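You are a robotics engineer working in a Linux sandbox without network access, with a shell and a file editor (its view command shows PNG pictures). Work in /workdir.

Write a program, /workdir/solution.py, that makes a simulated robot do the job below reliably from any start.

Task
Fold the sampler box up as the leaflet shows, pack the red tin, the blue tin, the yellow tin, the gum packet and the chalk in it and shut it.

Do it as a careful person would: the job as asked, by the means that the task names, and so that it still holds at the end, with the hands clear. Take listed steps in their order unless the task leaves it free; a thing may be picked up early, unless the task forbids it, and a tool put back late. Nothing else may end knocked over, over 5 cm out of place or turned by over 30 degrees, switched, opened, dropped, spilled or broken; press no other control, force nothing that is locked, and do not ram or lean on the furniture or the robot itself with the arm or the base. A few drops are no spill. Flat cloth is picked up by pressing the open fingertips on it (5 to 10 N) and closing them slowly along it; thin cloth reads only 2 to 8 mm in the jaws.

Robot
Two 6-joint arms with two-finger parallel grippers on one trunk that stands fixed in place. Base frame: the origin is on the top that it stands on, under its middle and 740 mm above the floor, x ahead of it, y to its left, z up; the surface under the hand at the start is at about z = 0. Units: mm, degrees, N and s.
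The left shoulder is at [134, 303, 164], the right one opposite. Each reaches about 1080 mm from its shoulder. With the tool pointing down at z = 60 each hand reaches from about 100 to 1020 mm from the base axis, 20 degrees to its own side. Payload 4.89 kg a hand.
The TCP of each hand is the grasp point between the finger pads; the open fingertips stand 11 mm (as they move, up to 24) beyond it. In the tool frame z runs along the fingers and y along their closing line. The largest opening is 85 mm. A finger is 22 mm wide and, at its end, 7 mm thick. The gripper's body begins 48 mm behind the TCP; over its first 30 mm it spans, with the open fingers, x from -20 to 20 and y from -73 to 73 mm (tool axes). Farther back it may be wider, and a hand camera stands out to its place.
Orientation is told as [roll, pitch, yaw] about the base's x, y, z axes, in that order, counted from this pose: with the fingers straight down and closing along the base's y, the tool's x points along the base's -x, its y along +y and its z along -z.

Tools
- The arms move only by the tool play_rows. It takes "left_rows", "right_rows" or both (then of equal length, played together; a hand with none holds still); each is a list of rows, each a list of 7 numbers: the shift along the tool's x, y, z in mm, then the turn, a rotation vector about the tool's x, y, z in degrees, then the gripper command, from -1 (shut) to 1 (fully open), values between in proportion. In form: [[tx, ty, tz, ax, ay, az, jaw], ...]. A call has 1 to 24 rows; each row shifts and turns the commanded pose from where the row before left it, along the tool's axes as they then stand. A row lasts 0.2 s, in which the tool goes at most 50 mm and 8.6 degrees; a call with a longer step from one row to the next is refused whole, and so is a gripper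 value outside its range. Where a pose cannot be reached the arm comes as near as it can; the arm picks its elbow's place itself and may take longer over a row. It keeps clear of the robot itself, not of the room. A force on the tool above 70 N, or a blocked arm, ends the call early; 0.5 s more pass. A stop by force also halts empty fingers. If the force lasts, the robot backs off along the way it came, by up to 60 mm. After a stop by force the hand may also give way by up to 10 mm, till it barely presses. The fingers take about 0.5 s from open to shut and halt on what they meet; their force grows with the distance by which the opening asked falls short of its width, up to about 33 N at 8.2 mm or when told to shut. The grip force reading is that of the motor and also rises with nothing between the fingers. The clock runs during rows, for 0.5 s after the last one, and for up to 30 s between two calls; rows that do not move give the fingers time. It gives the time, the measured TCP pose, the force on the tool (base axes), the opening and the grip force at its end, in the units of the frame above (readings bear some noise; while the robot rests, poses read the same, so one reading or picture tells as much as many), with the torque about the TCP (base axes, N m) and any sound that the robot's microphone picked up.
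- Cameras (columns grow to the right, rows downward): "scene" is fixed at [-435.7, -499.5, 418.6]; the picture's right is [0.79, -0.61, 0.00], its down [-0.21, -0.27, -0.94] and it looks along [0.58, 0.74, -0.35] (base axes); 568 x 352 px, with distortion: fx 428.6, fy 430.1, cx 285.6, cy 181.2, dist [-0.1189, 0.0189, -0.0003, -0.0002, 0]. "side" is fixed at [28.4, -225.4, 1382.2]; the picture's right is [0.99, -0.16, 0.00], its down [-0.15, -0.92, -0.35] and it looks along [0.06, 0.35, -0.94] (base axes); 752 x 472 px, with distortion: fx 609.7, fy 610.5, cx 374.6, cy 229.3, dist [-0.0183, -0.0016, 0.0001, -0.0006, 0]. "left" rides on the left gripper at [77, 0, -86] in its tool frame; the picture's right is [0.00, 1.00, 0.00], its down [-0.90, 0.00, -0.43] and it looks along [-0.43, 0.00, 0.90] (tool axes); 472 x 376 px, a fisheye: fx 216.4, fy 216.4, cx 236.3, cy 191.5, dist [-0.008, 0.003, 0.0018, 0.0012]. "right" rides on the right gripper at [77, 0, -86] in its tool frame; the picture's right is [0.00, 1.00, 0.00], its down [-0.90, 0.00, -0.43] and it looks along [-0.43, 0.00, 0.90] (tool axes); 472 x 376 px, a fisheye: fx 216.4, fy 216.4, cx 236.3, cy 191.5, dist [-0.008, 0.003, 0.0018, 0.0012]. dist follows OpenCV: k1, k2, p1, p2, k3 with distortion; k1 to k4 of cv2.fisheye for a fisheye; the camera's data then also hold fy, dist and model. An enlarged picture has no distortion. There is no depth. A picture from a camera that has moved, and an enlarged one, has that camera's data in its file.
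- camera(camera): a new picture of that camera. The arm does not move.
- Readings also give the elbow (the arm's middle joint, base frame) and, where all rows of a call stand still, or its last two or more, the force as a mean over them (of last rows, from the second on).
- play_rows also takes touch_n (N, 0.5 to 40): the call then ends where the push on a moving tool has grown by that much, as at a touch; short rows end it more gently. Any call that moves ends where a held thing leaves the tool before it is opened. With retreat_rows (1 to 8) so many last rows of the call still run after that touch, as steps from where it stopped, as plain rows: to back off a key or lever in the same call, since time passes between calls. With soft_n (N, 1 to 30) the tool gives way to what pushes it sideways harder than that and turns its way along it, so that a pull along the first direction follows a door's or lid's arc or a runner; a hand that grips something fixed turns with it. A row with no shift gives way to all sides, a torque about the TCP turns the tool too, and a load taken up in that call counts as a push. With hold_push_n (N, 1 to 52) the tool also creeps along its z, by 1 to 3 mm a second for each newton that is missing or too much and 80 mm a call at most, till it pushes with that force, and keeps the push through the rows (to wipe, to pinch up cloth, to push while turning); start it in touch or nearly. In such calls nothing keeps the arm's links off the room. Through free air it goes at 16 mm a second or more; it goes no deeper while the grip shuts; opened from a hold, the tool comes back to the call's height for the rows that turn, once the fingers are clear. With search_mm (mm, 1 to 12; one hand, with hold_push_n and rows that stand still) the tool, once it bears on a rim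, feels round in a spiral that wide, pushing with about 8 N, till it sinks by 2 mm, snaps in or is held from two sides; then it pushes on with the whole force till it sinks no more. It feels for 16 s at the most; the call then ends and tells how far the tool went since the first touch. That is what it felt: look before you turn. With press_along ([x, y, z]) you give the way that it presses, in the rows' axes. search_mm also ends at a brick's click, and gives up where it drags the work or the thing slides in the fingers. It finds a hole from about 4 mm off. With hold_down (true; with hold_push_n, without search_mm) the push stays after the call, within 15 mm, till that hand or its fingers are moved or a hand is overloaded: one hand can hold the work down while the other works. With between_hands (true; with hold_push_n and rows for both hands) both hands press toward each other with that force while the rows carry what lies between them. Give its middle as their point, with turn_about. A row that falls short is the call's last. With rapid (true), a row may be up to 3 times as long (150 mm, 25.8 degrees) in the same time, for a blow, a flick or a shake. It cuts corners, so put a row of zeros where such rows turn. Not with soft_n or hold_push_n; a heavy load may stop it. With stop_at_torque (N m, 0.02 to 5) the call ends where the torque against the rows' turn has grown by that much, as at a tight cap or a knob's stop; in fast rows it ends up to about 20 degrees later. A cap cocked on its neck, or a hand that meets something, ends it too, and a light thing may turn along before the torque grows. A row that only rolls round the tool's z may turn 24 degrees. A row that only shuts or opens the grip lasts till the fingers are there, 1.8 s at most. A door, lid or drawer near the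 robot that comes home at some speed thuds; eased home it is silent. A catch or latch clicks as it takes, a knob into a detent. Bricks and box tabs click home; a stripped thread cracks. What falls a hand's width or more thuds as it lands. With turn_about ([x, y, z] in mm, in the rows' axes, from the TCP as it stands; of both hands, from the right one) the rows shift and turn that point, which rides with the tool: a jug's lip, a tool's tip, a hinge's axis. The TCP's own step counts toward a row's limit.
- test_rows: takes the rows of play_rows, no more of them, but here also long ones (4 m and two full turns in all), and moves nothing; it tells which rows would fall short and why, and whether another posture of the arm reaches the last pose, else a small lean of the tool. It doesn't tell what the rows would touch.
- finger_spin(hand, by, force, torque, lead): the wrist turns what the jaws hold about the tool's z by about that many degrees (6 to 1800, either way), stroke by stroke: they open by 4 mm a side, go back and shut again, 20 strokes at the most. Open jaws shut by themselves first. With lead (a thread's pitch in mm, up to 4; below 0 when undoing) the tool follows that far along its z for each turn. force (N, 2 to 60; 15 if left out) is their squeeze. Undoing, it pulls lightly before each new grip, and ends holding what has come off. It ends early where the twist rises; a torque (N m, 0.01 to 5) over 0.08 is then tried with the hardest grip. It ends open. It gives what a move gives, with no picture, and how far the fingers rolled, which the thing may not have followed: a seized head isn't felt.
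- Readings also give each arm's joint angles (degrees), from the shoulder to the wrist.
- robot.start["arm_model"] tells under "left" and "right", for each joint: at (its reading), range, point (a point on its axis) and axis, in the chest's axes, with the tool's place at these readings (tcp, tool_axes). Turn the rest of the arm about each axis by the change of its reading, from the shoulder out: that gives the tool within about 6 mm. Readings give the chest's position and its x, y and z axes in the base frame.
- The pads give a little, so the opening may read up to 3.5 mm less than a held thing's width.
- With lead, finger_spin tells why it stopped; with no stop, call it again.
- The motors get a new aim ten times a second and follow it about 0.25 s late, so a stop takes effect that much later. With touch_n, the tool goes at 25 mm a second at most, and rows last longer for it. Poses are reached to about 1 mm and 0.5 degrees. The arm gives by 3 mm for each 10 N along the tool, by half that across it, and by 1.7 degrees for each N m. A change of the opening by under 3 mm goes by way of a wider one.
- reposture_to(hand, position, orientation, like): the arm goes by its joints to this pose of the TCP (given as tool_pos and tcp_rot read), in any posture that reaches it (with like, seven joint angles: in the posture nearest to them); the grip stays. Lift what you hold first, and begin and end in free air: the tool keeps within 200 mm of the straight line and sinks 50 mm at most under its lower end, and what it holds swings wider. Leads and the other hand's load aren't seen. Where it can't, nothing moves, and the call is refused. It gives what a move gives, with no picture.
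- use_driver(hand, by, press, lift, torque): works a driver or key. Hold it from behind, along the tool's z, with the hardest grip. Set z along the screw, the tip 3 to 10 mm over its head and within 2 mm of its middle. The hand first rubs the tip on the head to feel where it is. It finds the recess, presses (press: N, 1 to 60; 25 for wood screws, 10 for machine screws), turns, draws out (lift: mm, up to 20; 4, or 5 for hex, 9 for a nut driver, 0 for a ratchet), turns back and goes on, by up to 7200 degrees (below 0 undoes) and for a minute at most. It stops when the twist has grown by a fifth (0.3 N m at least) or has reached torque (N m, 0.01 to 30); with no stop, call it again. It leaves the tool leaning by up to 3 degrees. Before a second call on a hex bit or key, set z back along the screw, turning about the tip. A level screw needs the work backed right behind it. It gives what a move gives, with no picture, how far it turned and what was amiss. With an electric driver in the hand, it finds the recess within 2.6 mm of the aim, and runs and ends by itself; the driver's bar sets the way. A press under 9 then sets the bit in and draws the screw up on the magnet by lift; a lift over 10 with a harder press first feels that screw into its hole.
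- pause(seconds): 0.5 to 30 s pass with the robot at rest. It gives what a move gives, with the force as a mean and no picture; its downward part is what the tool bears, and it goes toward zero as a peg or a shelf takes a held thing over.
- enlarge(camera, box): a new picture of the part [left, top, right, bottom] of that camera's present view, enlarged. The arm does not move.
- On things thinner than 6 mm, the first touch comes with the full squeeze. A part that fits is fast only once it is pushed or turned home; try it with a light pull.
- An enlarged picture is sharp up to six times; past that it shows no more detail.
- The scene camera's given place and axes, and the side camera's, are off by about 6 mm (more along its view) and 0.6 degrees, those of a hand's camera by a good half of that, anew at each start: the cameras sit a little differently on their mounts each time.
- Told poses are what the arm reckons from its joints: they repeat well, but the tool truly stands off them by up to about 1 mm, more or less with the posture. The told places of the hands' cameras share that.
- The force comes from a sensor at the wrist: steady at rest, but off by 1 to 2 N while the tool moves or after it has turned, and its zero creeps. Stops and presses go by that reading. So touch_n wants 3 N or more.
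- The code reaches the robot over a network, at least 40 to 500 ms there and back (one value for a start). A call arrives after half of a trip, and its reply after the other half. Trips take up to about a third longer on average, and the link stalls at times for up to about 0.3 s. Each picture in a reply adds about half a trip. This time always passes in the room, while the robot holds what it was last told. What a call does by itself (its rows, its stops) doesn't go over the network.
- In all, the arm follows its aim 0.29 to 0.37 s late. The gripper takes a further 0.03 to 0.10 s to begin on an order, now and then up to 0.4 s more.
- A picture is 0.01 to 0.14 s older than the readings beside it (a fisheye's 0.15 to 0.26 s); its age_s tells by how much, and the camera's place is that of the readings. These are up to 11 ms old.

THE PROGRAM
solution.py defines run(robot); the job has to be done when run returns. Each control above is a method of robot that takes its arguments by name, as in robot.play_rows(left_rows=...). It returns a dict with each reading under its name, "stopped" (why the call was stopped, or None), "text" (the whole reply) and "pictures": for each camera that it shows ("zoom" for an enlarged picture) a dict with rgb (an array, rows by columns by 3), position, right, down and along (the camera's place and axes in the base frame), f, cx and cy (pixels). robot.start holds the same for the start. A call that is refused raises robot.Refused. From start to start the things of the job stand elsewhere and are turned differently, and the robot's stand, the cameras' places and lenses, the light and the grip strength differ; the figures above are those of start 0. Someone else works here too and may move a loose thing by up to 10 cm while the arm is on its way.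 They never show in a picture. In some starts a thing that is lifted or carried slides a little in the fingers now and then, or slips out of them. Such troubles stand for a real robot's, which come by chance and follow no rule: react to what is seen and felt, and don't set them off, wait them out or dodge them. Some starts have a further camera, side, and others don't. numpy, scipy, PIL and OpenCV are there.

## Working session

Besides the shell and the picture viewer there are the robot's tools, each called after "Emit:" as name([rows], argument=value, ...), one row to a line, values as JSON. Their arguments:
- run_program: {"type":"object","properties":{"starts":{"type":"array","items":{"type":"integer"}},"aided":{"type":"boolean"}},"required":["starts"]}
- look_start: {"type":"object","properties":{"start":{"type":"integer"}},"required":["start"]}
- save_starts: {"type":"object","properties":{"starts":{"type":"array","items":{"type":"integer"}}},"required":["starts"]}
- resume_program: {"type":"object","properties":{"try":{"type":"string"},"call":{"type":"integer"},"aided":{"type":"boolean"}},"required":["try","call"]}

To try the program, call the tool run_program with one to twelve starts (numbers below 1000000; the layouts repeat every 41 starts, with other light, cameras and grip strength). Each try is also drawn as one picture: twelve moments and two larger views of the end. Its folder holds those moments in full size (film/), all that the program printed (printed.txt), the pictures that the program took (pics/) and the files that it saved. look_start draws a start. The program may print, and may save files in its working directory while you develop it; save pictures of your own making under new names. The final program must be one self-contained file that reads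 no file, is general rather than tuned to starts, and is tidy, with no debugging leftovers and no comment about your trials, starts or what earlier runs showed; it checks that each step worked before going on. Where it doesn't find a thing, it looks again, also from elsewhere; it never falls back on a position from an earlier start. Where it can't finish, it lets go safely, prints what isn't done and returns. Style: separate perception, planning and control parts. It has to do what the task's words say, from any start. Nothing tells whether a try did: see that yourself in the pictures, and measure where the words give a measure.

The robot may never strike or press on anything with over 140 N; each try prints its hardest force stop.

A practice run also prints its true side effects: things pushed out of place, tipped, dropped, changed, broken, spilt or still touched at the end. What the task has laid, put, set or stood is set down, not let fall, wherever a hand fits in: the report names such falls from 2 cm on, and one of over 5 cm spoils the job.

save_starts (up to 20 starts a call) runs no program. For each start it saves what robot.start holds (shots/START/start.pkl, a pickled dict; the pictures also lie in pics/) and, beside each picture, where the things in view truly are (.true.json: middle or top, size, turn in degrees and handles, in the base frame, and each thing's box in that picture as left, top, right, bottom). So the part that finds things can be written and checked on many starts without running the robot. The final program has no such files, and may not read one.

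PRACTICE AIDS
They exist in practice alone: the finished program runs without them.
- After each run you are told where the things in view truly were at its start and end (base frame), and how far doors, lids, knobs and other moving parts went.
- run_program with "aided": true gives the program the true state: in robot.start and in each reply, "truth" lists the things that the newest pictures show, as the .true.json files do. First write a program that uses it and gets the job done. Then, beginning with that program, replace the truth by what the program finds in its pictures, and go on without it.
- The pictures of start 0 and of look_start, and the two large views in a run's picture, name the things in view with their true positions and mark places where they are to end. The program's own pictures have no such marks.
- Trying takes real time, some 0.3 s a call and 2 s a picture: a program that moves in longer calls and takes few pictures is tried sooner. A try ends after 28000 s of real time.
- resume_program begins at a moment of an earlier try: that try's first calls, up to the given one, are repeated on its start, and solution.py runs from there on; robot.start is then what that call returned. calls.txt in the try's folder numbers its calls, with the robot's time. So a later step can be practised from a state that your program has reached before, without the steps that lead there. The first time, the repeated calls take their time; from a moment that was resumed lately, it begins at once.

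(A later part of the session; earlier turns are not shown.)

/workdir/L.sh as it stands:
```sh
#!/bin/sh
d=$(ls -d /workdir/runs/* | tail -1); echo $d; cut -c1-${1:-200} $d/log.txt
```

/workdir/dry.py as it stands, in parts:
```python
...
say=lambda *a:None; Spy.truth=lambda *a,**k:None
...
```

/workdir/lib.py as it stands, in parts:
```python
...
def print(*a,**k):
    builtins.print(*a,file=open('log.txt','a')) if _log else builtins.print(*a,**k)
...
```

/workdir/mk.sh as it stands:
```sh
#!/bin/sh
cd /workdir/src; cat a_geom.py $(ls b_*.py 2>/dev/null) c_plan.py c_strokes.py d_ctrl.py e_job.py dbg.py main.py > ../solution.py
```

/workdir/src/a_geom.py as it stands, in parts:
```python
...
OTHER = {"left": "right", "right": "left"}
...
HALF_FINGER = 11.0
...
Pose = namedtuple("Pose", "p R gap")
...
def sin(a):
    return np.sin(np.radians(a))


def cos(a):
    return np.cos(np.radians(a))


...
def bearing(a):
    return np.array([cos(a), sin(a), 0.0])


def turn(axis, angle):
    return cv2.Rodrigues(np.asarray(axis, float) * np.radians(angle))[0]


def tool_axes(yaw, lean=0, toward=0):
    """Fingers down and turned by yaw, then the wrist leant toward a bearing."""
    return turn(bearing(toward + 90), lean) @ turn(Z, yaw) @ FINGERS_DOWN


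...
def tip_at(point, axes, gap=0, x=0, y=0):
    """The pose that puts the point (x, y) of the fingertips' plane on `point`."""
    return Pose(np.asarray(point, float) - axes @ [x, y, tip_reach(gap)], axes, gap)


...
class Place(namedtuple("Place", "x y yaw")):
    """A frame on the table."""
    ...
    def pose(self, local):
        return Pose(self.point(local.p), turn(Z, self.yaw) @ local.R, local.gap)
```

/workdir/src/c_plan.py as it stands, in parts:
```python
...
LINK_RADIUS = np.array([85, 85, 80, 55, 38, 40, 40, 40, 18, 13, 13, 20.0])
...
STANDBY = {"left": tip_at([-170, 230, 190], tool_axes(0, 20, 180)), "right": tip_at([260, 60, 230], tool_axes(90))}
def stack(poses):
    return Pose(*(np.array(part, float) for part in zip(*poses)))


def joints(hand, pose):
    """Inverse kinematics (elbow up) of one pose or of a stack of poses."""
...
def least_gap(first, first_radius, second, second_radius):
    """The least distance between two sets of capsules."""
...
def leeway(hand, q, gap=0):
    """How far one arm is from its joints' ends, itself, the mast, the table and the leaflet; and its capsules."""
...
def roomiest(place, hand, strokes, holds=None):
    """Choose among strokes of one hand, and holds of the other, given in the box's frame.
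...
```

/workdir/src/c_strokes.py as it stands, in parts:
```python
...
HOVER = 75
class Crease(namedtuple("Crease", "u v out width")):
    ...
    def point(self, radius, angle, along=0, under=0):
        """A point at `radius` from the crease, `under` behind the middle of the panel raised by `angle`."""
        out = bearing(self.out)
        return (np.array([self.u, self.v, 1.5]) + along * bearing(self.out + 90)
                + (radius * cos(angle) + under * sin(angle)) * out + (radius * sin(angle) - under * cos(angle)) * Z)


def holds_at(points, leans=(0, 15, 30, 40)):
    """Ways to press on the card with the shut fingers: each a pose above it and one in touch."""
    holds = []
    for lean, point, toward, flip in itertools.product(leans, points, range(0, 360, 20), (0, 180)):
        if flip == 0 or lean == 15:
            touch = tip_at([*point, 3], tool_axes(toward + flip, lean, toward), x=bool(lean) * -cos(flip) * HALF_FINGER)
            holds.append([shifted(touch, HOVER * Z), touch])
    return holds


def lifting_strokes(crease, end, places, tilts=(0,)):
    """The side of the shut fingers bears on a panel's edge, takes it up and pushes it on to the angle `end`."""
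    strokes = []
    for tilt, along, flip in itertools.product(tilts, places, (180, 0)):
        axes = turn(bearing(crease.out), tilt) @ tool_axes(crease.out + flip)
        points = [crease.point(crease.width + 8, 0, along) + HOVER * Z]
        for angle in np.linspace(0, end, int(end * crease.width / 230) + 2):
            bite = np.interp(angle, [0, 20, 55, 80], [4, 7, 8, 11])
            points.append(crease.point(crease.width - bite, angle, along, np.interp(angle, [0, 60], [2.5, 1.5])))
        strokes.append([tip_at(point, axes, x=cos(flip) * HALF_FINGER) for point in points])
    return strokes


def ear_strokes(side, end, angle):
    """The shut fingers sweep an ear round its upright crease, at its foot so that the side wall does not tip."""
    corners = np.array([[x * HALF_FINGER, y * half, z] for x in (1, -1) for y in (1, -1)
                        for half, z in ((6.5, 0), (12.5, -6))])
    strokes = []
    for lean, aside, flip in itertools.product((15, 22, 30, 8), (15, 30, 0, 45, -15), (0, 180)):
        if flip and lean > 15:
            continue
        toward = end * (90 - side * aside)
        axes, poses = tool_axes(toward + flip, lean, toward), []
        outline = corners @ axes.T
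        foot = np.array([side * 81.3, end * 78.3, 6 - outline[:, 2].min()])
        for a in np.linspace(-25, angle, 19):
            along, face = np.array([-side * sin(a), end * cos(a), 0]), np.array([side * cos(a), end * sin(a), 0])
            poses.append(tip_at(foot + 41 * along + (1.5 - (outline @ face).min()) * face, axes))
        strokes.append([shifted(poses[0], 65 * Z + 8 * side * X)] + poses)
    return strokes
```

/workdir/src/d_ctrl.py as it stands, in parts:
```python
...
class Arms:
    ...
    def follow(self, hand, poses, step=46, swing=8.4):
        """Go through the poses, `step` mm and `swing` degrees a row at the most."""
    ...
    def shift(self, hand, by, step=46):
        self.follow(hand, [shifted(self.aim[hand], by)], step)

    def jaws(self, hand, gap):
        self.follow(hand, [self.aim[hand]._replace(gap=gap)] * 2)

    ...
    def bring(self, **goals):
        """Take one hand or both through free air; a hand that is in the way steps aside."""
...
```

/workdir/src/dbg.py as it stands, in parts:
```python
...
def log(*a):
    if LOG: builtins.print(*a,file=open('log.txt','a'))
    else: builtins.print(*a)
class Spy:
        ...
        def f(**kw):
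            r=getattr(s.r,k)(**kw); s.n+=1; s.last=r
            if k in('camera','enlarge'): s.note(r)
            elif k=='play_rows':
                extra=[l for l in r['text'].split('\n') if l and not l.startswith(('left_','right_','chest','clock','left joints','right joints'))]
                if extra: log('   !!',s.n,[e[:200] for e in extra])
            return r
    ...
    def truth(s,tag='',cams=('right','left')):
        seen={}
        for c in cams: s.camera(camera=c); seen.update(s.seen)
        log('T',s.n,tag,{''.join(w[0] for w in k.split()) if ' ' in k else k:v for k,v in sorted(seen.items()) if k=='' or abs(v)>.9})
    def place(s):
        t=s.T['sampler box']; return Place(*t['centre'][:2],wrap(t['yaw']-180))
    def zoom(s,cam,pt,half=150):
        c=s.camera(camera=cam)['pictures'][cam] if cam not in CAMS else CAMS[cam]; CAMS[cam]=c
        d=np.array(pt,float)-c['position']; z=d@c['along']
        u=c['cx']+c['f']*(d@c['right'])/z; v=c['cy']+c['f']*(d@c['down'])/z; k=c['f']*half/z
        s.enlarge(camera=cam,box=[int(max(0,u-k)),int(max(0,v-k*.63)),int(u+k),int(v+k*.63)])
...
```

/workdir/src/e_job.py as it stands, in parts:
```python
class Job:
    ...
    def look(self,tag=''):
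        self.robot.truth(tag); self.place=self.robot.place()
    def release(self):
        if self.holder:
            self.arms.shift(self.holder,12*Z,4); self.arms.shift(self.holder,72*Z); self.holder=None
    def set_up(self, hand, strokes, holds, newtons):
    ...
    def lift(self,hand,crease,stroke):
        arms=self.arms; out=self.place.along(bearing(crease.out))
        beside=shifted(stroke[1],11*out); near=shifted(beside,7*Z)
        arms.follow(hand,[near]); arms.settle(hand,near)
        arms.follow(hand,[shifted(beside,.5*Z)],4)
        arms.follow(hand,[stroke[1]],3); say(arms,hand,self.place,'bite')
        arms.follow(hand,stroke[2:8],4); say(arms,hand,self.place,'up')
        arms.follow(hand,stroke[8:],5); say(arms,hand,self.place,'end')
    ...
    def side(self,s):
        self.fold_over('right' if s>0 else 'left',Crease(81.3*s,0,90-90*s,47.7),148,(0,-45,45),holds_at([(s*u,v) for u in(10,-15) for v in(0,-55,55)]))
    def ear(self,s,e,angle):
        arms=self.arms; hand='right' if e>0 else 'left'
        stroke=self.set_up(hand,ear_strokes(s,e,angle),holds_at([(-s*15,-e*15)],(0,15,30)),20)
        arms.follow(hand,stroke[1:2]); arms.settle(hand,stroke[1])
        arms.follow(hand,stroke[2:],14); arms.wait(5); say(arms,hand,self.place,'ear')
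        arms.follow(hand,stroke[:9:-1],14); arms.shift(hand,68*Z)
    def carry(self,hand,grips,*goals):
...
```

Emit:
resume_program(try="020_start0", call=73, aided=true)

```text
start 0: the program ran to its end; ended at 162 s after 41 calls; force stops 0; side effects: sampler right front ear is still touched; sampler left side is still touched; picture: runs/021_start0/film.png
truly, at the start (base frame, mm): sampler box middle [72.0, 183.0, 2.0], turned 174.0 degrees; tin middle [316.0, 402.0, 18.0], turned -114.0 degrees; sampler box inside top [71.0, 182.0, 3.0], turned 174.0 degrees; tin middle [306.0, 333.0, 18.0], turned -99.0 degrees; tin middle [295.0, 264.0, 18.0], turned -84.0 degrees; gum packet middle [284.0, 188.0, 18.0], turned -99.0 degrees; chalk middle [271.0, 105.0, 18.0], turned -99.0 degrees; leaflet middle [520.0, 219.0, 133.0], turned -99.0 degrees; order board middle [294.0, 254.0, 7.0], turned -99.0 degrees; sampler box left back ear middle [165.0, 67.0, 2.0], turned to 0.0 degrees (shut 90.0, open 0.0); sampler box left side middle [177.0, 172.0, 2.0], turned to 0.0 degrees (shut 90.0, open 0.0); sampler box left lid wing middle [144.0, -35.0, 2.0], turned to 0.0 degrees (shut 90.0, open 0.0); tube socket middle [359.0, -230.0, 21.0], turned -90.0 degrees; yoke middle [284.0, -222.0, 16.0], turned -90.0 degrees; empty paint tube middle [189.0, -198.0, 45.0], turned -90.0 degrees; sampler box left front ear middle [188.0, 279.0, 2.0], turned to -0.0 degrees (shut 90.0, open 0.0)
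truly, at the end (base frame, mm): sampler box middle [-21.0, 180.0, 4.0], turned 115.0 degrees; tin middle [316.0, 402.0, 18.0], turned -114.0 degrees; sampler box inside top [-23.0, 179.0, 5.0], turned 115.0 degrees; tin middle [306.0, 333.0, 18.0], turned -99.0 degrees; tin middle [295.0, 264.0, 18.0], turned -84.0 degrees; gum packet middle [284.0, 188.0, 18.0], turned -99.0 degrees; chalk middle [271.0, 105.0, 18.0], turned -99.0 degrees; sampler box left side middle [13.0, 106.0, 26.0], turned to 91.0 degrees (shut 90.0, open 0.0); sampler box left front ear middle [111.0, 151.0, 25.0], turned to -0.8 degrees (shut 90.0, open 0.0); sampler box left back ear middle [-82.0, 62.0, 27.0], turned to -0.8 degrees (shut 90.0, open 0.0); sampler box front wall middle [75.0, 224.0, 3.0], turned to 1.0 degrees (shut 90.0, open 0.0); sampler box back wall middle [-117.0, 136.0, 4.0], turned to -1.3 degrees (shut 90.0, open 0.0); sampler box wall top middle [99.0, 236.0, 3.0], turned to 0.0 degrees (shut 90.0, open 0.0); sampler box right side middle [-57.0, 257.0, 29.0], turned to 81.5 degrees (shut 90.0, open 0.0); sampler box inner wall middle [124.0, 247.0, 4.0], turned to -0.0 degrees (shut 90.0, open 0.0); sampler box right back ear middle [-152.0, 213.0, 29.0], turned to -0.8 degrees (shut 90.0, open 0.0)
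truly, parts that move: sampler box left back ear turns from 90 (shut) to 0 (open) degrees: 0 at the start, -12.8 to 0 on the way, -0.8 at the end; sampler box left side turns from 90 (shut) to 0 (open) degrees: 0 at the start, 0 to 140.7 on the way, 91 at the end; sampler box left lid wing turns from 90 (shut) to 0 (open) degrees: 0 at the start, 0 to 0 on the way, -0 at the end; sampler box left front ear turns from 90 (shut) to 0 (open) degrees: -0 at the start, -12.8 to -0 on the way, -0.8 at the end; sampler box right side turns from 90 (shut) to 0 (open) degrees: 0 at the start, 0 to 138.5 on the way, 81.5 at the end; sampler box right front ear turns from 90 (shut) to 0 (open) degrees: -0 at the start, -8.2 to 0.2 on the way, -0.9 at the end; sampler box right back ear turns from 90 (shut) to 0 (open) degrees: 0 at the start, -8.2 to 0.1 on the way, -0.8 at the end; sampler box front wall turns from 90 (shut) to 0 (open) degrees: -0 at the start, -0 to 2 on the way, 1 at the end
```

```bash
cd /workdir && ./L.sh
```

```text
/workdir/runs/021_start0
[ -5. 228. -19.] [-102.3  -33.2    0. ] ([-5.0, 229.0, 4.0], -19.0, 2) 80.8 -0.9 [[-42.0, 380.0, 19.0]] [0.65, -0.37, -0.04]
[-16.7 228.7 -23.3] [-101.9  -30.2    0. ] ([-17.0, 230.0, 3.0], -23.0, 1) 80.8 -0.9 [[-44.0, 383.0, 20.0]] [0.54, -0.24, -0.03]
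[-28.3 229.3 -27.7] [-101.3  -28.     0. ] ([-29.0, 230.0, 3.0], -28.0, 1) 80.7 None [[-44.0, 383.0, 20.0]] [0.61, -0.33, -0.01]
[-40. 230. -32.] [-100.7  -26.9    0. ] ([-40.0, 230.0, 3.0], -32.0, 1) 80.7 None [[-44.0, 383.0, 20.0]] [0.55, -0.22, 0.02]
[-42. 220. -35.] [-94.1 -37.1   0. ] ([-43.0, 220.0, 3.0], -35.0, 1) 80.7 None [[-44.0, 383.0, 20.0]] [0.43, -0.28, 0.14]
[-44. 210. -38.] [-87.6 -47.7   0. ] ([-45.0, 210.0, 3.0], -38.0, 1) 80.7 None [[-44.0, 383.0, 20.0]] [0.47, -0.27, 0.1]
[-46. 200. -41.] [-81.1 -58.8   0. ] ([-47.0, 200.0, 3.0], -40.0, 1) 80.7 None [[-44.0, 383.0, 20.0]] [0.47, -0.3, 0.16]
[-48. 190. -44.] [-74.7 -70.3   0. ] ([-49.0, 190.0, 3.0], -43.0, 1) 80.7 None [[-44.0, 383.0, 20.0]] [0.48, -0.28, 0.04]
[-43.3 188.3 -47.7] [-59.9 -74.4   0. ] ([-45.0, 189.0, 2.0], -47.0, 1) 80.7 None [[-44.0, 383.0, 20.0]] [0.35, -0.25, 0.14]
[-38.7 186.7 -51.3] [-45.3 -79.2   0. ] ([-42.0, 185.0, 3.0], -49.0, 1) 80.3 None [[-44.0, 383.0, 20.0]] [0.32, -0.22, 0.51]
[-34. 185. -55.] [-30.9 -84.6   0. ] ([-41.0, 181.0, 4.0], -51.0, 1) 79.8 None [[-44.0, 383.0, 20.0]] [0.28, -0.17, 0.73]
[-29.3 183.3 -58.7] [-16.7 -90.6   0. ] ([-39.0, 178.0, 4.0], -52.0, 1) 79.8 None [[-44.0, 383.0, 20.0]] [0.31, -0.2, 0.82]
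[-24.7 181.7 -62.3] [ -2.8 -97.2   0. ] ([-31.0, 177.0, 3.0], -58.0, 1) 81.1 None [[-44.0, 383.0, 20.0]] [0.27, -0.34, 0.71]
[-20. 180. -66.] [  10.7 -104.4    0. ] ([-21.0, 180.0, 4.0], -65.0, 1) 81.5 None [[-44.0, 383.0, 20.0]] [0.15, -0.13, 0.17]
```

```bash
cd /workdir; cat > t.py <<'E'
src=''.join(open(f'src/{n}.py').read() for n in('a_geom','c_plan','c_strokes','d_ctrl')); exec(src)
wall=np.array([[s*87,v,0] for s in(1,-1) for v in np.linspace(-138,138,24)])
flat=np.array([[s*u,v,0] for s in(1,-1) for u,v in((62,185),(76,182),(83,131),(86,138),(86,-138),(115,-172),(115,-260),(60,-321))])
def cl(ps,g):
    ps=np.array(ps); B=Rotation.from_euler('z',ps[:,2:],degrees=True).as_matrix(); c=ps*[1,1,0]
    w=np.einsum('nij,kj->nki',B,wall)+c[:,None]; f=np.einsum('nij,kj->nki',B,flat)+c[:,None]
    ar=leeway('right',joints('right',Pose(B@g.p+c,B@g.R,0)),3)[0]
    return np.array([np.hypot(w[...,0],w[...,1]).min(1)-42,np.hypot(w[...,0]-60,w[...,1]-420).min(1)-95,212-f[...,0].max(1),ar])
for lean in (30,38):
  g=tip_at([81.3,20,24],tool_axes(90,lean,90),30)
  def route(x):
    R=[(15,200,-8)]+[(x[2*i],x[2*i+1],a) for i,a in enumerate((-17,-24,-34,-46,-64))]+[(5,190,-100)]
    return np.vstack([np.linspace(a,b,8) for a,b in zip(R,R[1:])])
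  x0=np.array([0,225,-25,230,-55,225,-60,180,-30,165.])
  r=optimize.minimize(lambda x:np.log(np.exp(-cl(route(x),g)/2).sum()),x0,method='BFGS')
  print(lean,r.x.round(),cl(route(r.x.round()),g).min(1).round())
E
python3 t.py
```

```text
30 [ -3. 211. -27. 226. -69. 220. -87. 132.  -6. 171.] [19. 17. 14.  9.]
38 [   5.  201.  -26.  226. -135.  187. -302.  127.   -6.  171.] [16. 17. 14.  6.]
```

```bash
cd /workdir && python3 - <<'E'
s=open('t.py').read()
s=s[:s.index('for lean in')]+'''
for lean,v in ((22,30),(26,0),(26,-30),(30,-40)):
  g=tip_at([81.3,v,24],tool_axes(90,lean,90),30)
  def route(x):
    R=[(10,195,-8)]+[(x[2*i],x[2*i+1],a) for i,a in enumerate((-22,-34,-48,-66))]+[(5,190,-100)]
    return np.vstack([np.linspace(a,b,16) for a,b in zip(R,R[1:])])
  x0=np.array([-20,225,-55,220,-55,170,-20,165.])
  r=optimize.minimize(lambda x:np.log(np.exp(-(cl(route(x),g)-[[0],[0],[0],[5]])/2).sum())+((x-x0)**2).sum()/3000,x0,method='BFGS')
  c=cl(route(r.x.round()),g);print(lean,v,r.x.round(),c.min(1).round(),c.argmin(1))
'''
open('t.py','w').write(s)
E
python3 t.py
```

```text
22 30 [-20. 224. -57. 220. -57. 157. -15. 174.] [20. 13. 14. 11.] [19 59 79 79]
26 0 [-19. 223. -57. 220. -58. 152. -22. 177.] [19. 12. 14. 14.] [19 61 79 78]
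26 -30 [-20. 223. -58. 220. -65. 164. -56. 181.] [19. 11. 14. 16.] [19 63 79 73]
30 -40 [-20. 224. -56. 220. -70. 164. -35. 179.] [20. 10. 14. 13.] [20 61 79 72]
```

```bash
cd /workdir && cat >> src/c_strokes.py <<'E'
def on_inner_wall(radius, angle):
    """A point on the outer face of the inner wall, rolled by `angle` over the top of the upright front wall."""
    return np.array([0, 81.8 - 5.9 * sin(angle / 2) - radius * sin(angle) + 1.5 * cos(angle),
                     50.4 + 5.9 * cos(angle / 2) + radius * cos(angle) + 1.5 * sin(angle)])


def front_strokes():
    """Raise the front wall, lay the inner wall over, then straddle the two and go down on them."""
    strokes = []
    for rise, spin in itertools.product(lifting_strokes(FRONT, 90, [0]), (90, -90)):
        axes, turned = rise[-1].R, turn(Z, spin) @ rise[-1].R
        over = [tip_at(on_inner_wall(np.interp(a, [0, 85], [34, 41]), a) + HALF_FINGER * Y, axes)
                for a in range(15, 86, 10)]
        top = on_inner_wall(41, 85)[2]
        straddle = [tip_at([0, v, z], turned, gap) for v, z, gap in
                    ((48, top, 0), (68, top, 42), (67, 47, 40), (66, 42, 37), (68, 34, 32), (71, 24, 26), (73, 16, 22))]
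        strokes.append((rise, over, straddle))
    return strokes


E
sed -i 's/^def holds_at/FRONT = Crease(0, 81.8, 90, 100.2)\n\n\ndef holds_at/' src/c_strokes.py
cat >> src/e_job.py <<'E'
    def front(self):
        arms=self.arms; hand='right'; parts=front_strokes(); n1,n2,_=map(len,parts[0])
        stroke=self.set_up(hand,[sum(p,[]) for p in parts],holds_at([(0,-10),(0,-30)],(15,30,38)),35)
        self.lift(hand,FRONT,stroke[:n1]); self.robot.truth('risen',['left'])
        arms.follow(hand,stroke[n1:n1+n2],8); say(arms,hand,self.place,'over'); self.robot.truth('over',['left'])
        for p in stroke[n1+n2:]:
            arms.follow(hand,[p],4); say(arms,hand,self.place); self.robot.truth('',['left'])
        for v,g in((76,15),(78,10),(78.8,0)):
            arms.follow(hand,[self.place.pose(tip_at([0,v,16],turn(Z,-self.place.yaw)@p.R,g))]*2); say(arms,hand,self.place); self.robot.truth('',['left'])
        arms.jaws(hand,30); self.robot.truth('open',['left']); arms.shift(hand,70*Z)
E
cat > src/main.py <<'E'
def main(robot):
    j=Job(robot); j.place=robot.place(); arms=j.arms
    arms.bring(**STANDBY)
    j.side(1); j.look('side')
    grips=lambda s:[tip_at([s*81.3,v,24],tool_axes(y,l,90),30) for l in(0,15,22,28) for v in(0,30) for y in(90,-90)]
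    j.carry('right',grips(1),(10,195,-8))
    j.side(-1); j.look('side')
    j.carry('right',grips(1),(-20,224,-22),(-57,220,-34),(-60,158,-48),(-22,172,-66),(5,190,-100)); j.look('moved')
    for s,e in((1,1),(-1,1),(-1,-1),(1,-1)):
        j.ear(s,e,150 if e>0 else 155)
    j.look('ears')
    j.front()
    j.release(); arms.bring(**STANDBY); j.look()
    robot.zoom('side',j.place.point([0,0,0]),150)
E
./mk.sh; python3 dry.py 0
```

```text
room 35 2 533
carry room 35.0 0
room 35 4 430
carry room 13.698994067780319 8
TIGHT 49 (14, 'right')
TIGHT 50 (15, 'right')
TIGHT 51 (14, 'right')
room 29 19 69
room 32 19 68
room 35 19 59
room 35 1 57
room 13 1 139
TIGHT 106 (16, 'left')
TIGHT 107 (13, 'left')
TIGHT 108 (11, 'left')
TIGHT 109 (10, 'left')
TIGHT 110 (10, 'left')
TIGHT 111 (10, 'left')
TIGHT 112 (10, 'left')
TIGHT 113 (10, 'left')
TIGHT 114 (10, 'left')
TIGHT 115 (10, 'left')
TIGHT 116 (10, 'left')
TIGHT 117 (-6, 'both')
TIGHT 118 (-4, 'both')
TIGHT 119 (10, 'both')
TIGHT 120 (10, 'left')
TIGHT 121 (10, 'left')
TIGHT 122 (10, 'left')
TIGHT 123 (10, 'left')
TIGHT 124 (10, 'left')
TIGHT 125 (10, 'left')
TIGHT 126 (10, 'left')
TIGHT 127 (10, 'left')
TIGHT 128 (10, 'left')
TIGHT 129 (11, 'left')
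calls 133 rows 795 cpu 2.2590274810791016
```

```bash
cd /workdir && python3 - <<'E'
s=open('src/c_strokes.py').read()
s=s[:s.index('def front_strokes')]+'''def front_stroke():
    """Raise the front wall by the edge of the inner wall, then lay the inner wall over."""
    rise = lifting_strokes(FRONT, 90, [0])[0]
    return rise + [tip_at(on_inner_wall(np.interp(a, [0, 85], [34, 41]), a) + HALF_FINGER * Y, rise[0].R)
                   for a in range(15, 86, 10)]


def straddling_strokes():
    """From the end of the front stroke: turn the jaws across the wall, open them and go down over it."""
    top = on_inner_wall(41, 85)[2]
    course = ((48, top, 0), (68, top, 42), (67, 47, 40), (66, 42, 37), (68, 34, 32), (71, 24, 26), (73, 16, 22))
    return [[tip_at([0, v, z], tool_axes(yaw), gap) for v, z, gap in course] for yaw in (180, 0)]


'''
open('src/c_strokes.py','w').write(s)
s=open('src/e_job.py').read()
s=s[:s.index('    def front(')]+'''    def front(self):
        arms=self.arms; hand='right'
        stroke=self.set_up(hand,[front_stroke()],holds_at([(0,-10),(0,-30),(30,-20)],(15,22,30)),35)
        self.lift(hand,FRONT,stroke[:-8]); self.robot.truth('risen',['left'])
        arms.follow(hand,stroke[-8:],8); say(arms,hand,self.place,'over'); self.robot.truth('over',['left'])
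        self.release(); arms.bring(left=STANDBY['left'])
        self.roll()
    def roll(self):
        arms=self.arms; hand='right'
        S=straddling_strokes(); room,i,_=roomiest(self.place,hand,S[:1]); log('room',room,i)
        for p in S[i]:
            arms.follow(hand,[self.place.pose(p)],4); say(arms,hand,self.place); self.robot.truth('',['right'])
        for v,g in((76,15),(78,10),(78.8,0)):
            arms.follow(hand,[self.place.pose(tip_at([0,v,16],p.R,g))]*2); say(arms,hand,self.place); self.robot.truth('',['right'])
        arms.jaws(hand,30); self.robot.truth('open',['right']); arms.shift(hand,70*Z)
'''
open('src/e_job.py','w').write(s)
E
sed -i 's/w\[0\]<18/w[0]<13/' dry.py; ./mk.sh; python3 dry.py 0
```

```text
room 35 2 533
carry room 35.0 0
room 35 4 430
carry room 13.698994067780319 8
room 29 19 69
room 32 19 68
room 35 19 59
room 35 1 57
room 11 0 65
TIGHT 106 (11, 'left')
TIGHT 107 (7, 'left')
TIGHT 108 (6, 'left')
TIGHT 109 (6, 'left')
TIGHT 110 (6, 'left')
TIGHT 111 (6, 'left')
TIGHT 112 (6, 'left')
TIGHT 113 (6, 'left')
TIGHT 114 (6, 'left')
TIGHT 115 (6, 'left')
TIGHT 116 (7, 'left')
room 35.0 0
calls 132 rows 750 cpu 2.3234012126922607
```

```bash
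cd /workdir && cat > pl.py <<'E'
import glob
src=''.join(open(f).read() for f in ['src/a_geom.py']+sorted(glob.glob('src/b_*.py'))+['src/c_plan.py','src/c_strokes.py','src/d_ctrl.py']); exec(src)
np.set_printoptions(suppress=True,precision=1,linewidth=200)
NAMES=['base','sh','up','el','fore','w1','w2','w3','kn','f1','f2','cam']
def why(place,hand,stroke,hold):
    W=place.pose(stack(stroke));H=place.pose(hold[-1]); a,A=leeway(hand,joints(hand,W),W.gap); b,B=leeway(OTHER[hand],joints(OTHER[hand],H),H.gap)
    w=min((round(float(least_gap(A[k,i:i+1],LINK_RADIUS[i:i+1],B[j:j+1],LINK_RADIUS[j:j+1]))),k,NAMES[i],NAMES[j]) for k in range(0,len(A),3) for i in range(12) for j in range(12))
    return round(a.min()),round(b),w
E
cat > t.py <<'E'
from pl import *
S=front_stroke(); H=holds_at([(0,-10),(0,-30),(30,-20)],(15,22,30))
for yaw in(-85,-100,-110):
  for y in(170,190,210):
    P=Place(5,y,yaw); r,i,j=roomiest(P,'right',[S],H); print(P,round(r),j,why(P,'right',S,H[j]),H[j][1].R[:,2].round(2))
E
python3 t.py
```

```text
Place(x=5, y=170, yaw=-85) 14 63 (39, 27, (12, 42, 'w3', 'w1')) [ 0.   0.2 -1. ]
Place(x=5, y=190, yaw=-85) 12 63 (52, 12, (11, 45, 'w3', 'w1')) [ 0.   0.2 -1. ]
Place(x=5, y=210, yaw=-85) 5 29 (67, 5, (6, 42, 'w3', 'w1')) [-0.   0.2 -1. ]
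Place(x=5, y=170, yaw=-100) 26 65 (31, 26, (29, 48, 'w3', 'w1')) [-0.   0.2 -1. ]
Place(x=5, y=190, yaw=-100) 11 65 (43, 11, (29, 48, 'w3', 'w1')) [-0.   0.2 -1. ]
Place(x=5, y=210, yaw=-100) 10 67 (57, 15, (11, 48, 'w3', 'w1')) [-0.1  0.2 -1. ]
Place(x=5, y=170, yaw=-110) 26 67 (26, 31, (33, 48, 'w3', 'w3')) [-0.1  0.2 -1. ]
Place(x=5, y=190, yaw=-110) 20 101 (36, 20, (22, 48, 'w3', 'w1')) [-0.   0.2 -1. ]
Place(x=5, y=210, yaw=-110) 17 69 (50, 19, (18, 48, 'w3', 'w1')) [-0.2  0.2 -1. ]
```

```bash
cd /workdir && python3 - <<'E'
s=open('src/c_strokes.py').read()
a=s.index('def front_stroke'); b=s.index('def straddling')
s=s[:a]+'''def front_stroke():
    """Raise the front wall by the edge of the inner wall, then lay the inner wall over."""
    points = lifting_course(FRONT, 90) + [on_inner_wall(np.interp(a, [0, 72], [34, 41]), a) for a in range(12, 73, 10)]
    leans = np.interp(range(len(points)), [20, len(points) - 3], [0, 18])
    return [tip_at(point, tool_axes(270, lean, 90), x=-HALF_FINGER) for point, lean in zip(points, leans)]


'''+s[b:]
a=s.index('def lifting_strokes'); b=s.index('def ear_strokes')
s=s[:a]+'''def lifting_course(crease, end, along=0):
    """Where the edge of a finger goes that bears on a panel's edge, takes it up and pushes it on to `end`."""
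    points = [crease.point(crease.width + 8, 0, along) + HOVER * Z]
    for angle in np.linspace(0, end, int(end * crease.width / 230) + 2):
        bite = np.interp(angle, [0, 20, 55, 80], [4, 7, 8, 11])
        points.append(crease.point(crease.width - bite, angle, along, np.interp(angle, [0, 60], [2.5, 1.5])))
    return points


def lifting_strokes(crease, end, places, tilts=(0,)):
    """The ways to go that course with the side of the shut fingers."""
    strokes = []
    for tilt, along, flip in itertools.product(tilts, places, (180, 0)):
        axes = turn(bearing(crease.out), tilt) @ tool_axes(crease.out + flip)
        strokes.append([tip_at(point, axes, x=cos(flip) * HALF_FINGER) for point in lifting_course(crease, end, along)])
    return strokes


'''+s[b:]
s=s.replace("course = ((48, top, 0), (68","course = ((48, top, 0), (68").replace("return [[tip_at([0, v, z], tool_axes(yaw), gap)","return [[tip_at([0, 52, top], tool_axes(270))] + [tip_at([0, v, z], tool_axes(yaw), gap)")
open('src/c_strokes.py','w').write(s)
s=open('src/e_job.py').read()
s=s.replace("stroke[:-8]","stroke[:-7]").replace("stroke[-8:]","stroke[-7:]")
open('src/e_job.py','w').write(s)
E
sed -i 's/(5,190,-100)/(5,182,-102)/' src/main.py; ./mk.sh; python3 dry.py 0
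```

```text
room 35 2 533
carry room 35.0 0
room 35 4 430
carry room 9.519072713241961 4
TIGHT 49 (10, 'right')
TIGHT 50 (10, 'right')
TIGHT 51 (10, 'right')
TIGHT 52 (11, 'right')
room 18 19 50
room 32 19 68
room 35 19 29
room 35 1 57
room 35 0 194
room 35.0 0
calls 137 rows 848 cpu 2.8984882831573486
```

```bash
cd /workdir && sed -i 's/(5,182,-102)/(5,190,-100)/' src/main.py; ./mk.sh; python3 dry.py 0 | tail -4
```

```text
room 35 1 57
room 35 0 194
room 35.0 0
calls 135 rows 792 cpu 2.4928035736083984
```

Emit:
run_program(starts=[0], aided=true)

```text
start 0: the program ran to its end; ended at 380 s after 223 calls; force stops 0; side effects: sampler front is still touched; sampler inner is still touched; sampler left dust is still touched; picture: runs/022_start0/film.png
truly, at the start (base frame, mm): sampler box middle [72.0, 183.0, 2.0], turned 174.0 degrees; tin middle [316.0, 402.0, 18.0], turned -114.0 degrees; sampler box inside top [71.0, 182.0, 3.0], turned 174.0 degrees; tin middle [306.0, 333.0, 18.0], turned -99.0 degrees; tin middle [295.0, 264.0, 18.0], turned -84.0 degrees; gum packet middle [284.0, 188.0, 18.0], turned -99.0 degrees; chalk middle [271.0, 105.0, 18.0], turned -99.0 degrees; leaflet middle [520.0, 219.0, 133.0], turned -99.0 degrees; order board middle [294.0, 254.0, 7.0], turned -99.0 degrees; sampler box left back ear middle [165.0, 67.0, 2.0], turned to 0.0 degrees (shut 90.0, open 0.0); sampler box left side middle [177.0, 172.0, 2.0], turned to 0.0 degrees (shut 90.0, open 0.0); sampler box left lid wing middle [144.0, -35.0, 2.0], turned to 0.0 degrees (shut 90.0, open 0.0); tube socket middle [359.0, -230.0, 21.0], turned -90.0 degrees; yoke middle [284.0, -222.0, 16.0], turned -90.0 degrees; empty paint tube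 middle [189.0, -198.0, 45.0], turned -90.0 degrees; sampler box left front ear middle [188.0, 279.0, 2.0], turned to -0.0 degrees (shut 90.0, open 0.0)
truly, at the end (base frame, mm): sampler box middle [185.0, 84.0, 206.0], turned 79.0 degrees; tin middle [316.0, 402.0, 18.0], turned -114.0 degrees; sampler box inside top [183.0, 84.0, 207.0], turned 79.0 degrees; tin middle [306.0, 333.0, 18.0], turned -99.0 degrees; tin middle [295.0, 264.0, 18.0], turned -84.0 degrees; gum packet middle [284.0, 188.0, 18.0], turned -99.0 degrees; chalk middle [271.0, 105.0, 18.0], turned -99.0 degrees; sampler box wall top middle [259.0, 55.0, 254.0], turned to 69.2 degrees (shut 90.0, open 0.0); sampler box inner wall middle [257.0, 62.0, 232.0], turned to 110.9 degrees (shut 90.0, open 0.0); sampler box front wall middle [264.0, 62.0, 230.0], turned to 90.0 degrees (shut 90.0, open 0.0); sampler box right front ear middle [270.0, 112.0, 246.0], turned to 89.6 degrees (shut 90.0, open 0.0); sampler box left front ear middle [251.0, 12.0, 215.0], turned to 89.6 degrees (shut 90.0, open 0.0); sampler box right side middle [198.0, 154.0, 253.0], turned to 88.4 degrees (shut 90.0, open 0.0); sampler box left side middle [169.0, 0.0, 205.0], turned to 88.4 degrees (shut 90.0, open 0.0); sampler box lid flap middle [-95.0, 158.0, 134.0], turned to -0.0 degrees (shut 90.0, open 0.0); sampler box right back ear middle [114.0, 144.0, 244.0], turned to 85.7 degrees (shut 90.0, open 0.0)
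truly, parts that move: sampler box left back ear turns from 90 (shut) to 0 (open) degrees: 0 at the start, -13.1 to 153.1 on the way, 89.2 at the end; sampler box left side turns from 90 (shut) to 0 (open) degrees: 0 at the start, 0 to 140.8 on the way, 88.4 at the end; sampler box left lid wing turns from 90 (shut) to 0 (open) degrees: 0 at the start, 0 to 0 on the way, 0 at the end; sampler box left front ear turns from 90 (shut) to 0 (open) degrees: -0 at the start, -13.1 to 143.3 on the way, 89.6 at the end; sampler box right side turns from 90 (shut) to 0 (open) degrees: 0 at the start, 0 to 138.8 on the way, 88.4 at the end; sampler box right front ear turns from 90 (shut) to 0 (open) degrees: -0 at the start, -8.9 to 143.7 on the way, 89.6 at the end; sampler box right back ear turns from 90 (shut) to 0 (open) degrees: 0 at the start, -8.9 to 147.7 on the way, 85.7 at the end; sampler box front wall turns from 90 (shut) to 0 (open) degrees: -0 at the start, -0 to 92.7 on the way, 90 at the end
```

```bash
cd /workdir && ./L.sh | tail -n +18 | tr -d "'"
```

```text
T 80 moved {: ([2.0, 190.0, 2.0], -100.0, 0), bw: -1.1, ls: 82.5, rs: 80.8}
room 26 19 69
   90 hold l tip [-18.8  -6.8   8. ] err [ 1.  -0.2  4.5] F [-5.1  0.1 17.8] gap 0.0
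   97 ear r tip [47.6 50.7 11.9] err [-0.2  0.5  0.4] F [0.3 0.8 0.9] gap 0.0
room 32 19 68
   111 hold l tip [13.1 -5.5  8.5] err [-0.1 -0.1  5. ] F [-4.5  0.7 17.9] gap 0.0
   118 ear r tip [-48.   50.1  12. ] err [-0.  -0.2  0.5] F [0.5 0.1 0.1] gap 0.0
room 35 19 59
   133 hold r tip [17.4  6.4  8.1] err [0.6 0.8 6.9] F [ 6.5 -1.7 19.1] gap 0.0
   139 ear l tip [-50.8 -47.7  11. ] err [-0.7 -0.1 -0.5] F [ 0.5 -0.4 -0.4] gap 0.0
room 35 1 57
   153 hold r tip [-19.9   6.7   8.1] err [-0.   0.1  7.1] F [ 5.4 -0.7 17.1] gap 0.0
   159 ear l tip [ 50.4 -47.8   9.1] err [ 0.2 -0.2  0.2] F [-0.7 -1.4  2.1] gap 0.0
T 163 ears {: ([2.0, 191.0, 2.0], -100.0, 0), lbe: 89.7, lfe: 83.5, ls: 80.1, rbe: 86.4, rfe: 84.0, rs: 79.8}
room 35 0 194
   176 hold l tip [ -1.3 -20.8   8.2] err [ 0.5 -0.3  9.7] F [-8.1  1.6 32.2] gap 0.0
   183 bite r tip [  0.  193.6   0.5] err [-0.2  4.3  1.5] F [ 0.3 11.2  1.9] gap 0.0
   184 up r tip [  0.2 188.9  21.6] err [-0.   3.7  0.3] F [ 1.9 11.9  1.6] gap 0.0
   186 end r tip [-0.  94.9 88.1] err [-0.2  0.8  0.2] F [0.7 2.8 1.7] gap 0.0
T 187 risen {: ([1.0, 190.0, 1.0], -100.0, 0), fw: 70.6, iw: 8.9, lbe: 89.7, ls: 79.7, rbe: 86.3, rfe: 84.9, rs: 79.6, wt: 30.3}
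   188 over r tip [ 0.  51.7 66.3] err [0.  1.2 0.5] F [-0.7  3.3  2.8] gap 0.0
T 189 over {: ([1.0, 189.0, 1.0], -100.0, 0), fw: 92.7, iw: 13.6, lbe: 89.7, lfe: 104.1, ls: 79.6, rbe: 86.3, rfe: 104.1, wt: 49.8}
room 35.0 0
   194  r tip [-0.3 51.4 61. ] err [-0.5 -0.5  1.2] F [0.7 0.5 5.1] gap 0.0
T 195  {: ([0.0, 189.0, 2.0], -100.0, 0), fw: 92.0, iw: 13.7, lbe: 89.6, lfe: 106.1, ls: 82.6, rbe: 86.3, rfe: 106.1, rs: 82.6, wt: 61.9}
   196  r tip [ 0.4 48.2 60.3] err [0.2 0.2 0.5] F [-0.4  0.9  2.5] gap 0.0
T 197  {: ([-1.0, 192.0, 2.0], -100.0, 0), fw: 91.8, iw: 10.2, lbe: 89.5, lfe: 105.0, ls: 83.2, rbe: 86.2, rfe: 105.0, rs: 83.2, wt: 64.6}
   198  r tip [ 0.1 67.2 60.6] err [ 0.  -0.7  0.7] F [-0.6 -0.6  2.7] gap 42.9
T 199  {: ([-8.0, 193.0, 2.0], -100.0, 0), fw: 87.2, iw: 10.2, lbe: 89.5, lfe: 97.0, ls: 83.9, rbe: 86.1, rfe: 97.3, rs: 83.8, wt: 68.5}
   200  r tip [ 0.1 66.5 49. ] err [ 0.  -0.4  1.9] F [-1.6 -0.5  4.7] gap 40.5
T 201  {: ([-8.0, 193.0, 2.0], -100.0, 0), fw: 84.9, iw: 12.4, lbe: 89.5, lfe: 92.7, ls: 89.0, rbe: 86.1, rfe: 93.3, rs: 89.0, wt: 88.5}
   202  r tip [-0.  64.9 45. ] err [-0.2 -0.9  2.9] F [ 0.9 -0.   7.6] gap 37.2
T 203  {: ([-8.0, 193.0, 2.0], -100.0, 0), fw: 84.0, iw: 17.7, lbe: 89.5, lfe: 89.7, ls: 90.0, rbe: 86.1, rfe: 90.3, rs: 90.1, wt: 92.0}
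   204  r tip [ 0.1 67.6 35.7] err [-0.1 -0.4  1.6] F [-1.5 -0.1  4.8] gap 32.4
T 205  {: ([-4.0, 193.0, 2.0], -100.0, 0), fw: 87.2, iw: 39.3, lbe: 89.4, lfe: 89.4, ls: 89.5, rbe: 86.1, rfe: 89.6, rs: 89.7, wt: 90.5}
   206  r tip [ 0.  69.8 26.1] err [-0.  -1.2  2.1] F [-1.7 -1.6  4.5] gap 26.1
T 207  {: ([-1.0, 192.0, 2.0], -100.0, 0), fw: 88.4, iw: 48.7, lbe: 89.4, lfe: 89.5, ls: 90.0, rbe: 86.1, rfe: 89.5, rs: 90.0, wt: 97.5}
   208  r tip [-0.2 72.6 17.7] err [-0.2 -0.4  1.6] F [-2.1  0.   5.1] gap 22.8
T 209  {: ([2.0, 192.0, 2.0], -100.0, 0), fw: 88.8, iw: 59.9, lbe: 89.3, lfe: 89.5, ls: 90.0, rbe: 86.0, rfe: 89.5, rs: 90.0, wt: 97.4}
   210  r tip [ 0.4 74.8 17.4] err [ 0.3 -0.9  1.2] F [-0.5 -1.2  6.3] gap 20.1
T 211  {: ([3.0, 191.0, 2.0], -100.0, 0), fw: 88.7, iw: 72.4, lbe: 89.3, lfe: 89.5, ls: 89.1, rbe: 86.0, rfe: 89.5, rs: 89.1, wt: 89.6}
   212  r tip [ 0.3 76.6 17.6] err [ 0.1 -1.   1.5] F [-1.1 -1.8  4.3] gap 18.3
T 213  {: ([4.0, 191.0, 2.0], -100.0, 0), fw: 88.6, iw: 80.3, lbe: 89.3, lfe: 89.5, ls: 88.8, rbe: 86.0, rfe: 89.5, rs: 88.8, wt: 84.4}
   214  r tip [ 0.1 77.9 17.8] err [ 0.  -0.6  2. ] F [-1.4 -2.1  4.9] gap 17.7
T 215  {: ([5.0, 191.0, 2.0], -100.0, 0), fw: 88.7, iw: 83.6, lbe: 89.3, lfe: 89.5, ls: 88.7, rbe: 86.0, rfe: 89.5, rs: 88.7, wt: 82.2}
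T 217 open {: ([8.0, 190.0, 2.0], -100.0, 0), fw: 87.7, iw: 73.2, lbe: 89.2, lfe: 89.4, ls: 88.4, rbe: 85.9, rfe: 89.4, rs: 88.4, wt: 78.1}
T 222  {: ([185.0, 84.0, 206.0], -101.0, 17), fw: 90.0, iw: 110.8, lfe: 89.6, ls: 88.4, rbe: 85.7, rfe: 89.6, rs: 88.4, wt: 69.2}
```

```bash
cd /workdir && sed -i "s/log('T',s.n,tag,{\(.*\)})/log('T',s.n,tag,' '.join(f'{a}={b}' for a,b in {\1}.items()))/" src/dbg.py && cat > src/main.py <<'E'
def main(robot):
    j=Job(robot); arms=j.arms; robot.truth('',['right']); j.place=robot.place(); h='right'
    arms.aim['left']=arms.aim['left']._replace(gap=0)
    R=tool_axes(180)
    for v,z,g in((76,20,15),(78,21,10),(78.8,21,0),(78.8,19,0),(78.8,16,0),(78.8,13,0),(78.8,10,0),(78.8,16,0),(78.8,16,40)):
        arms.follow(h,[j.place.pose(tip_at([0,v,z],R,g))]*2); say(arms,h,j.place,arms.reading['right_finger_force']); robot.truth('',['right'])
    log([k for k in arms.reading])
E
./mk.sh
```

```text
(no output)
```

Emit:
resume_program(try="022_start0", call=208, aided=true)

```text
start 0: the program ran to its end; ended at 382 s after 19 calls; force stops 0; side effects: none; picture: runs/023_start0/film.png
truly, at the start (base frame, mm): sampler box middle [72.0, 183.0, 2.0], turned 174.0 degrees; tin middle [316.0, 402.0, 18.0], turned -114.0 degrees; sampler box inside top [71.0, 182.0, 3.0], turned 174.0 degrees; tin middle [306.0, 333.0, 18.0], turned -99.0 degrees; tin middle [295.0, 264.0, 18.0], turned -84.0 degrees; gum packet middle [284.0, 188.0, 18.0], turned -99.0 degrees; chalk middle [271.0, 105.0, 18.0], turned -99.0 degrees; leaflet middle [520.0, 219.0, 133.0], turned -99.0 degrees; order board middle [294.0, 254.0, 7.0], turned -99.0 degrees; sampler box left back ear middle [165.0, 67.0, 2.0], turned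 to 0.0 degrees (shut 90.0, open 0.0); sampler box left side middle [177.0, 172.0, 2.0], turned to 0.0 degrees (shut 90.0, open 0.0); sampler box left lid wing middle [144.0, -35.0, 2.0], turned to 0.0 degrees (shut 90.0, open 0.0); tube socket middle [359.0, -230.0, 21.0], turned -90.0 degrees; yoke middle [284.0, -222.0, 16.0], turned -90.0 degrees; empty paint tube middle [189.0, -198.0, 45.0], turned -90.0 degrees; sampler box left front ear middle [188.0, 279.0, 2.0], turned to -0.0 degrees (shut 90.0, open 0.0)
truly, at the end (base frame, mm): sampler box middle [4.0, 192.0, 2.0], turned 80.0 degrees; tin middle [316.0, 402.0, 18.0], turned -114.0 degrees; sampler box inside top [2.0, 193.0, 3.0], turned 80.0 degrees; tin middle [306.0, 333.0, 18.0], turned -99.0 degrees; tin middle [295.0, 264.0, 18.0], turned -84.0 degrees; gum packet middle [284.0, 188.0, 18.0], turned -99.0 degrees; chalk middle [271.0, 105.0, 18.0], turned -99.0 degrees; sampler box inner wall middle [77.0, 179.0, 28.0], turned to 103.0 degrees (shut 90.0, open 0.0); sampler box front wall middle [84.0, 178.0, 26.0], turned to 89.6 degrees (shut 90.0, open 0.0); sampler box wall top middle [81.0, 179.0, 51.0], turned to 75.8 degrees (shut 90.0, open 0.0); sampler box left front ear middle [72.0, 127.0, 26.0], turned to 89.6 degrees (shut 90.0, open 0.0); sampler box right front ear middle [90.0, 231.0, 27.0], turned to 89.6 degrees (shut 90.0, open 0.0); sampler box left side middle [-10.0, 111.0, 26.0], turned to 88.5 degrees (shut 90.0, open 0.0); sampler box right side middle [18.0, 273.0, 26.0], turned to 88.5 degrees (shut 90.0, open 0.0); sampler box left back ear middle [-83.0, 152.0, 26.0], turned to 89.2 degrees (shut 90.0, open 0.0); sampler box right back ear middle [-65.0, 261.0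, 27.0], turned to 85.8 degrees (shut 90.0, open 0.0)
truly, parts that move: sampler box left back ear turns from 90 (shut) to 0 (open) degrees: 0 at the start, -13.1 to 153.1 on the way, 89.2 at the end; sampler box left side turns from 90 (shut) to 0 (open) degrees: 0 at the start, 0 to 140.8 on the way, 88.5 at the end; sampler box left lid wing turns from 90 (shut) to 0 (open) degrees: 0 at the start, 0 to 0 on the way, 0 at the end; sampler box left front ear turns from 90 (shut) to 0 (open) degrees: -0 at the start, -13.1 to 143.3 on the way, 89.6 at the end; sampler box right side turns from 90 (shut) to 0 (open) degrees: 0 at the start, 0 to 138.8 on the way, 88.5 at the end; sampler box right front ear turns from 90 (shut) to 0 (open) degrees: -0 at the start, -8.9 to 143.7 on the way, 89.6 at the end; sampler box right back ear turns from 90 (shut) to 0 (open) degrees: 0 at the start, -8.9 to 147.7 on the way, 85.8 at the end; sampler box front wall turns from 90 (shut) to 0 (open) degrees: -0 at the start, -0 to 92.7 on the way, 89.6 at the end
```

```bash
cd /workdir && ./L.sh 400
```

```text
/workdir/runs/023_start0
T 1  =([2.0, 192.0, 2.0], -100.0, 0) fw=88.8 iw=59.9 lbe=89.3 lfe=89.5 ls=90.0 rbe=86.0 rfe=89.5 rs=90.0 wt=97.4
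   2 14.7 r tip [ 0.6 76.1 18.1] err [ 0.6  0.3 -2. ] F [ 3.2 -0.2  2.4] gap 19.5
T 3  =([4.0, 192.0, 2.0], -100.0, 0) fw=88.7 iw=72.4 lbe=89.3 lfe=89.5 ls=89.1 rbe=86.0 rfe=89.5 rs=89.1 wt=89.6
   4 27.6 r tip [ 0.5 78.4 19.5] err [ 0.3  0.7 -1.6] F [ 3.1 -0.4  2.9] gap 17.7
T 5  =([6.0, 192.0, 2.0], -100.0, 1) fw=88.6 iw=83.6 lbe=89.3 lfe=89.5 ls=88.8 rbe=86.0 rfe=89.5 rs=88.7 wt=82.3
   6 27.2 r tip [ 0.7 78.9 19.1] err [ 0.7  0.4 -1.7] F [ 2.5 -1.4  2.8] gap 17.1
T 7  =([6.0, 192.0, 2.0], -100.0, 0) fw=88.7 iw=84.8 lbe=89.3 lfe=89.5 ls=88.7 rbe=86.0 rfe=89.5 rs=88.7 wt=81.5
   8 25.8 r tip [ 0.5 79.7 18.3] err [ 0.4  1.2 -0.5] F [3.1 0.7 6.2] gap 16.8
T 9  =([6.0, 192.0, 2.0], -100.0, 0) fw=88.9 iw=88.2 lbe=89.3 lfe=89.7 ls=88.5 rbe=86.0 rfe=89.7 rs=88.5 wt=79.2
   10 22.4 r tip [ 0.5 80.2 18.2] err [0.4 1.6 2.5] F [ 5.4  0.6 12.6] gap 15.6
T 11  =([6.0, 192.0, 2.0], -100.0, 0) fw=89.0 iw=92.6 lbe=89.3 lfe=89.7 ls=88.3 rbe=86.0 rfe=89.7 rs=88.3 wt=76.6
   12 21.1 r tip [ 0.4 80.2 18.2] err [0.3 1.6 5.5] F [10.2  2.7 23.4] gap 15.6
T 13  =([6.0, 192.0, 2.0], -100.0, 0) fw=89.2 iw=94.0 lbe=89.3 lfe=89.9 ls=88.3 rbe=86.0 rfe=89.9 rs=88.3 wt=75.5
   14 20.4 r tip [ 0.3 80.2 18.1] err [0.2 1.6 8.4] F [11.1  2.1 27.6] gap 15.3
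T 15  =([6.0, 192.0, 2.0], -100.0, 0) fw=89.3 iw=94.7 lbe=89.3 lfe=89.9 ls=88.3 rbe=86.0 rfe=90.0 rs=88.3 wt=75.1
   16 31.6 r tip [ 0.1 80.1 17.3] err [0.1 1.2 1.6] F [ 3.6  2.2 12. ] gap 9.3
T 17  =([3.0, 192.0, 2.0], -100.0, 0) fw=90.1 iw=106.8 lbe=89.2 lfe=89.7 ls=88.5 rbe=85.8 rfe=89.7 rs=88.5 wt=73.4
   18 0.0 r tip [ 0.3 80.  14. ] err [ 0.2  1.2 -2. ] F [ 2.9 -0.7  0.7] gap 39.9
T 19  =([4.0, 192.0, 2.0], -100.0, 0) fw=89.6 iw=103.0 lbe=89.2 lfe=89.6 ls=88.5 rbe=85.8 rfe=89.6 rs=88.5 wt=75.8
['stopped', 'text', 'clock', 'left_tool_pos', 'left_tcp_rot', 'left_ft_force', 'left_ft_torque', 'left_finger_gap', 'left_finger_force', 'left_joint angles', 'left_elbow', 'right_tool_pos', 'right_tcp_rot', 'right_ft_force', 'right_ft_torque', 'right_finger_gap', 'right_finger_force', 'right_joint angles', 'right_elbow', "right joints allow a turn about the tool's z of", 'chest position', 'chest a
```

```bash
cd /workdir && cat > src/main.py <<'E'
def main(robot):
    j=Job(robot); arms=j.arms; robot.truth('',['right']); j.place=robot.place(); h='right'
    arms.aim['left']=arms.aim['left']._replace(gap=0)
    def T():
        robot.camera(camera='right'); s=robot.seen; log('      ',s.get(''),[s.get(k) for k in('front wall','wall top','inner wall','left side')],[(k,v) for k,v in arms.reading.items() if 'sound' in k or 'hear' in k])
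    for v,z,g,l in((73,7,24,0),(75,8,20,0),(77,9,14,2),(78.8,10,0,4),(78.8,10,0,8),(78.8,10,0,0),(78.8,10,22,0),(78.8,10,0,0),(78.8,10,40,0),(78.8,65,40,0),(76,65,0,0),(76,50,0,0),(76,46,0,0),(76,42,0,0),(76,65,0,0)):
        arms.follow(h,[j.place.pose(tip_at([0,v,z],tool_axes(180,l,90),g))]*2,8); say(arms,h,j.place,arms.reading['right_finger_force']); T()
E
./mk.sh
```

```text
(no output)
```

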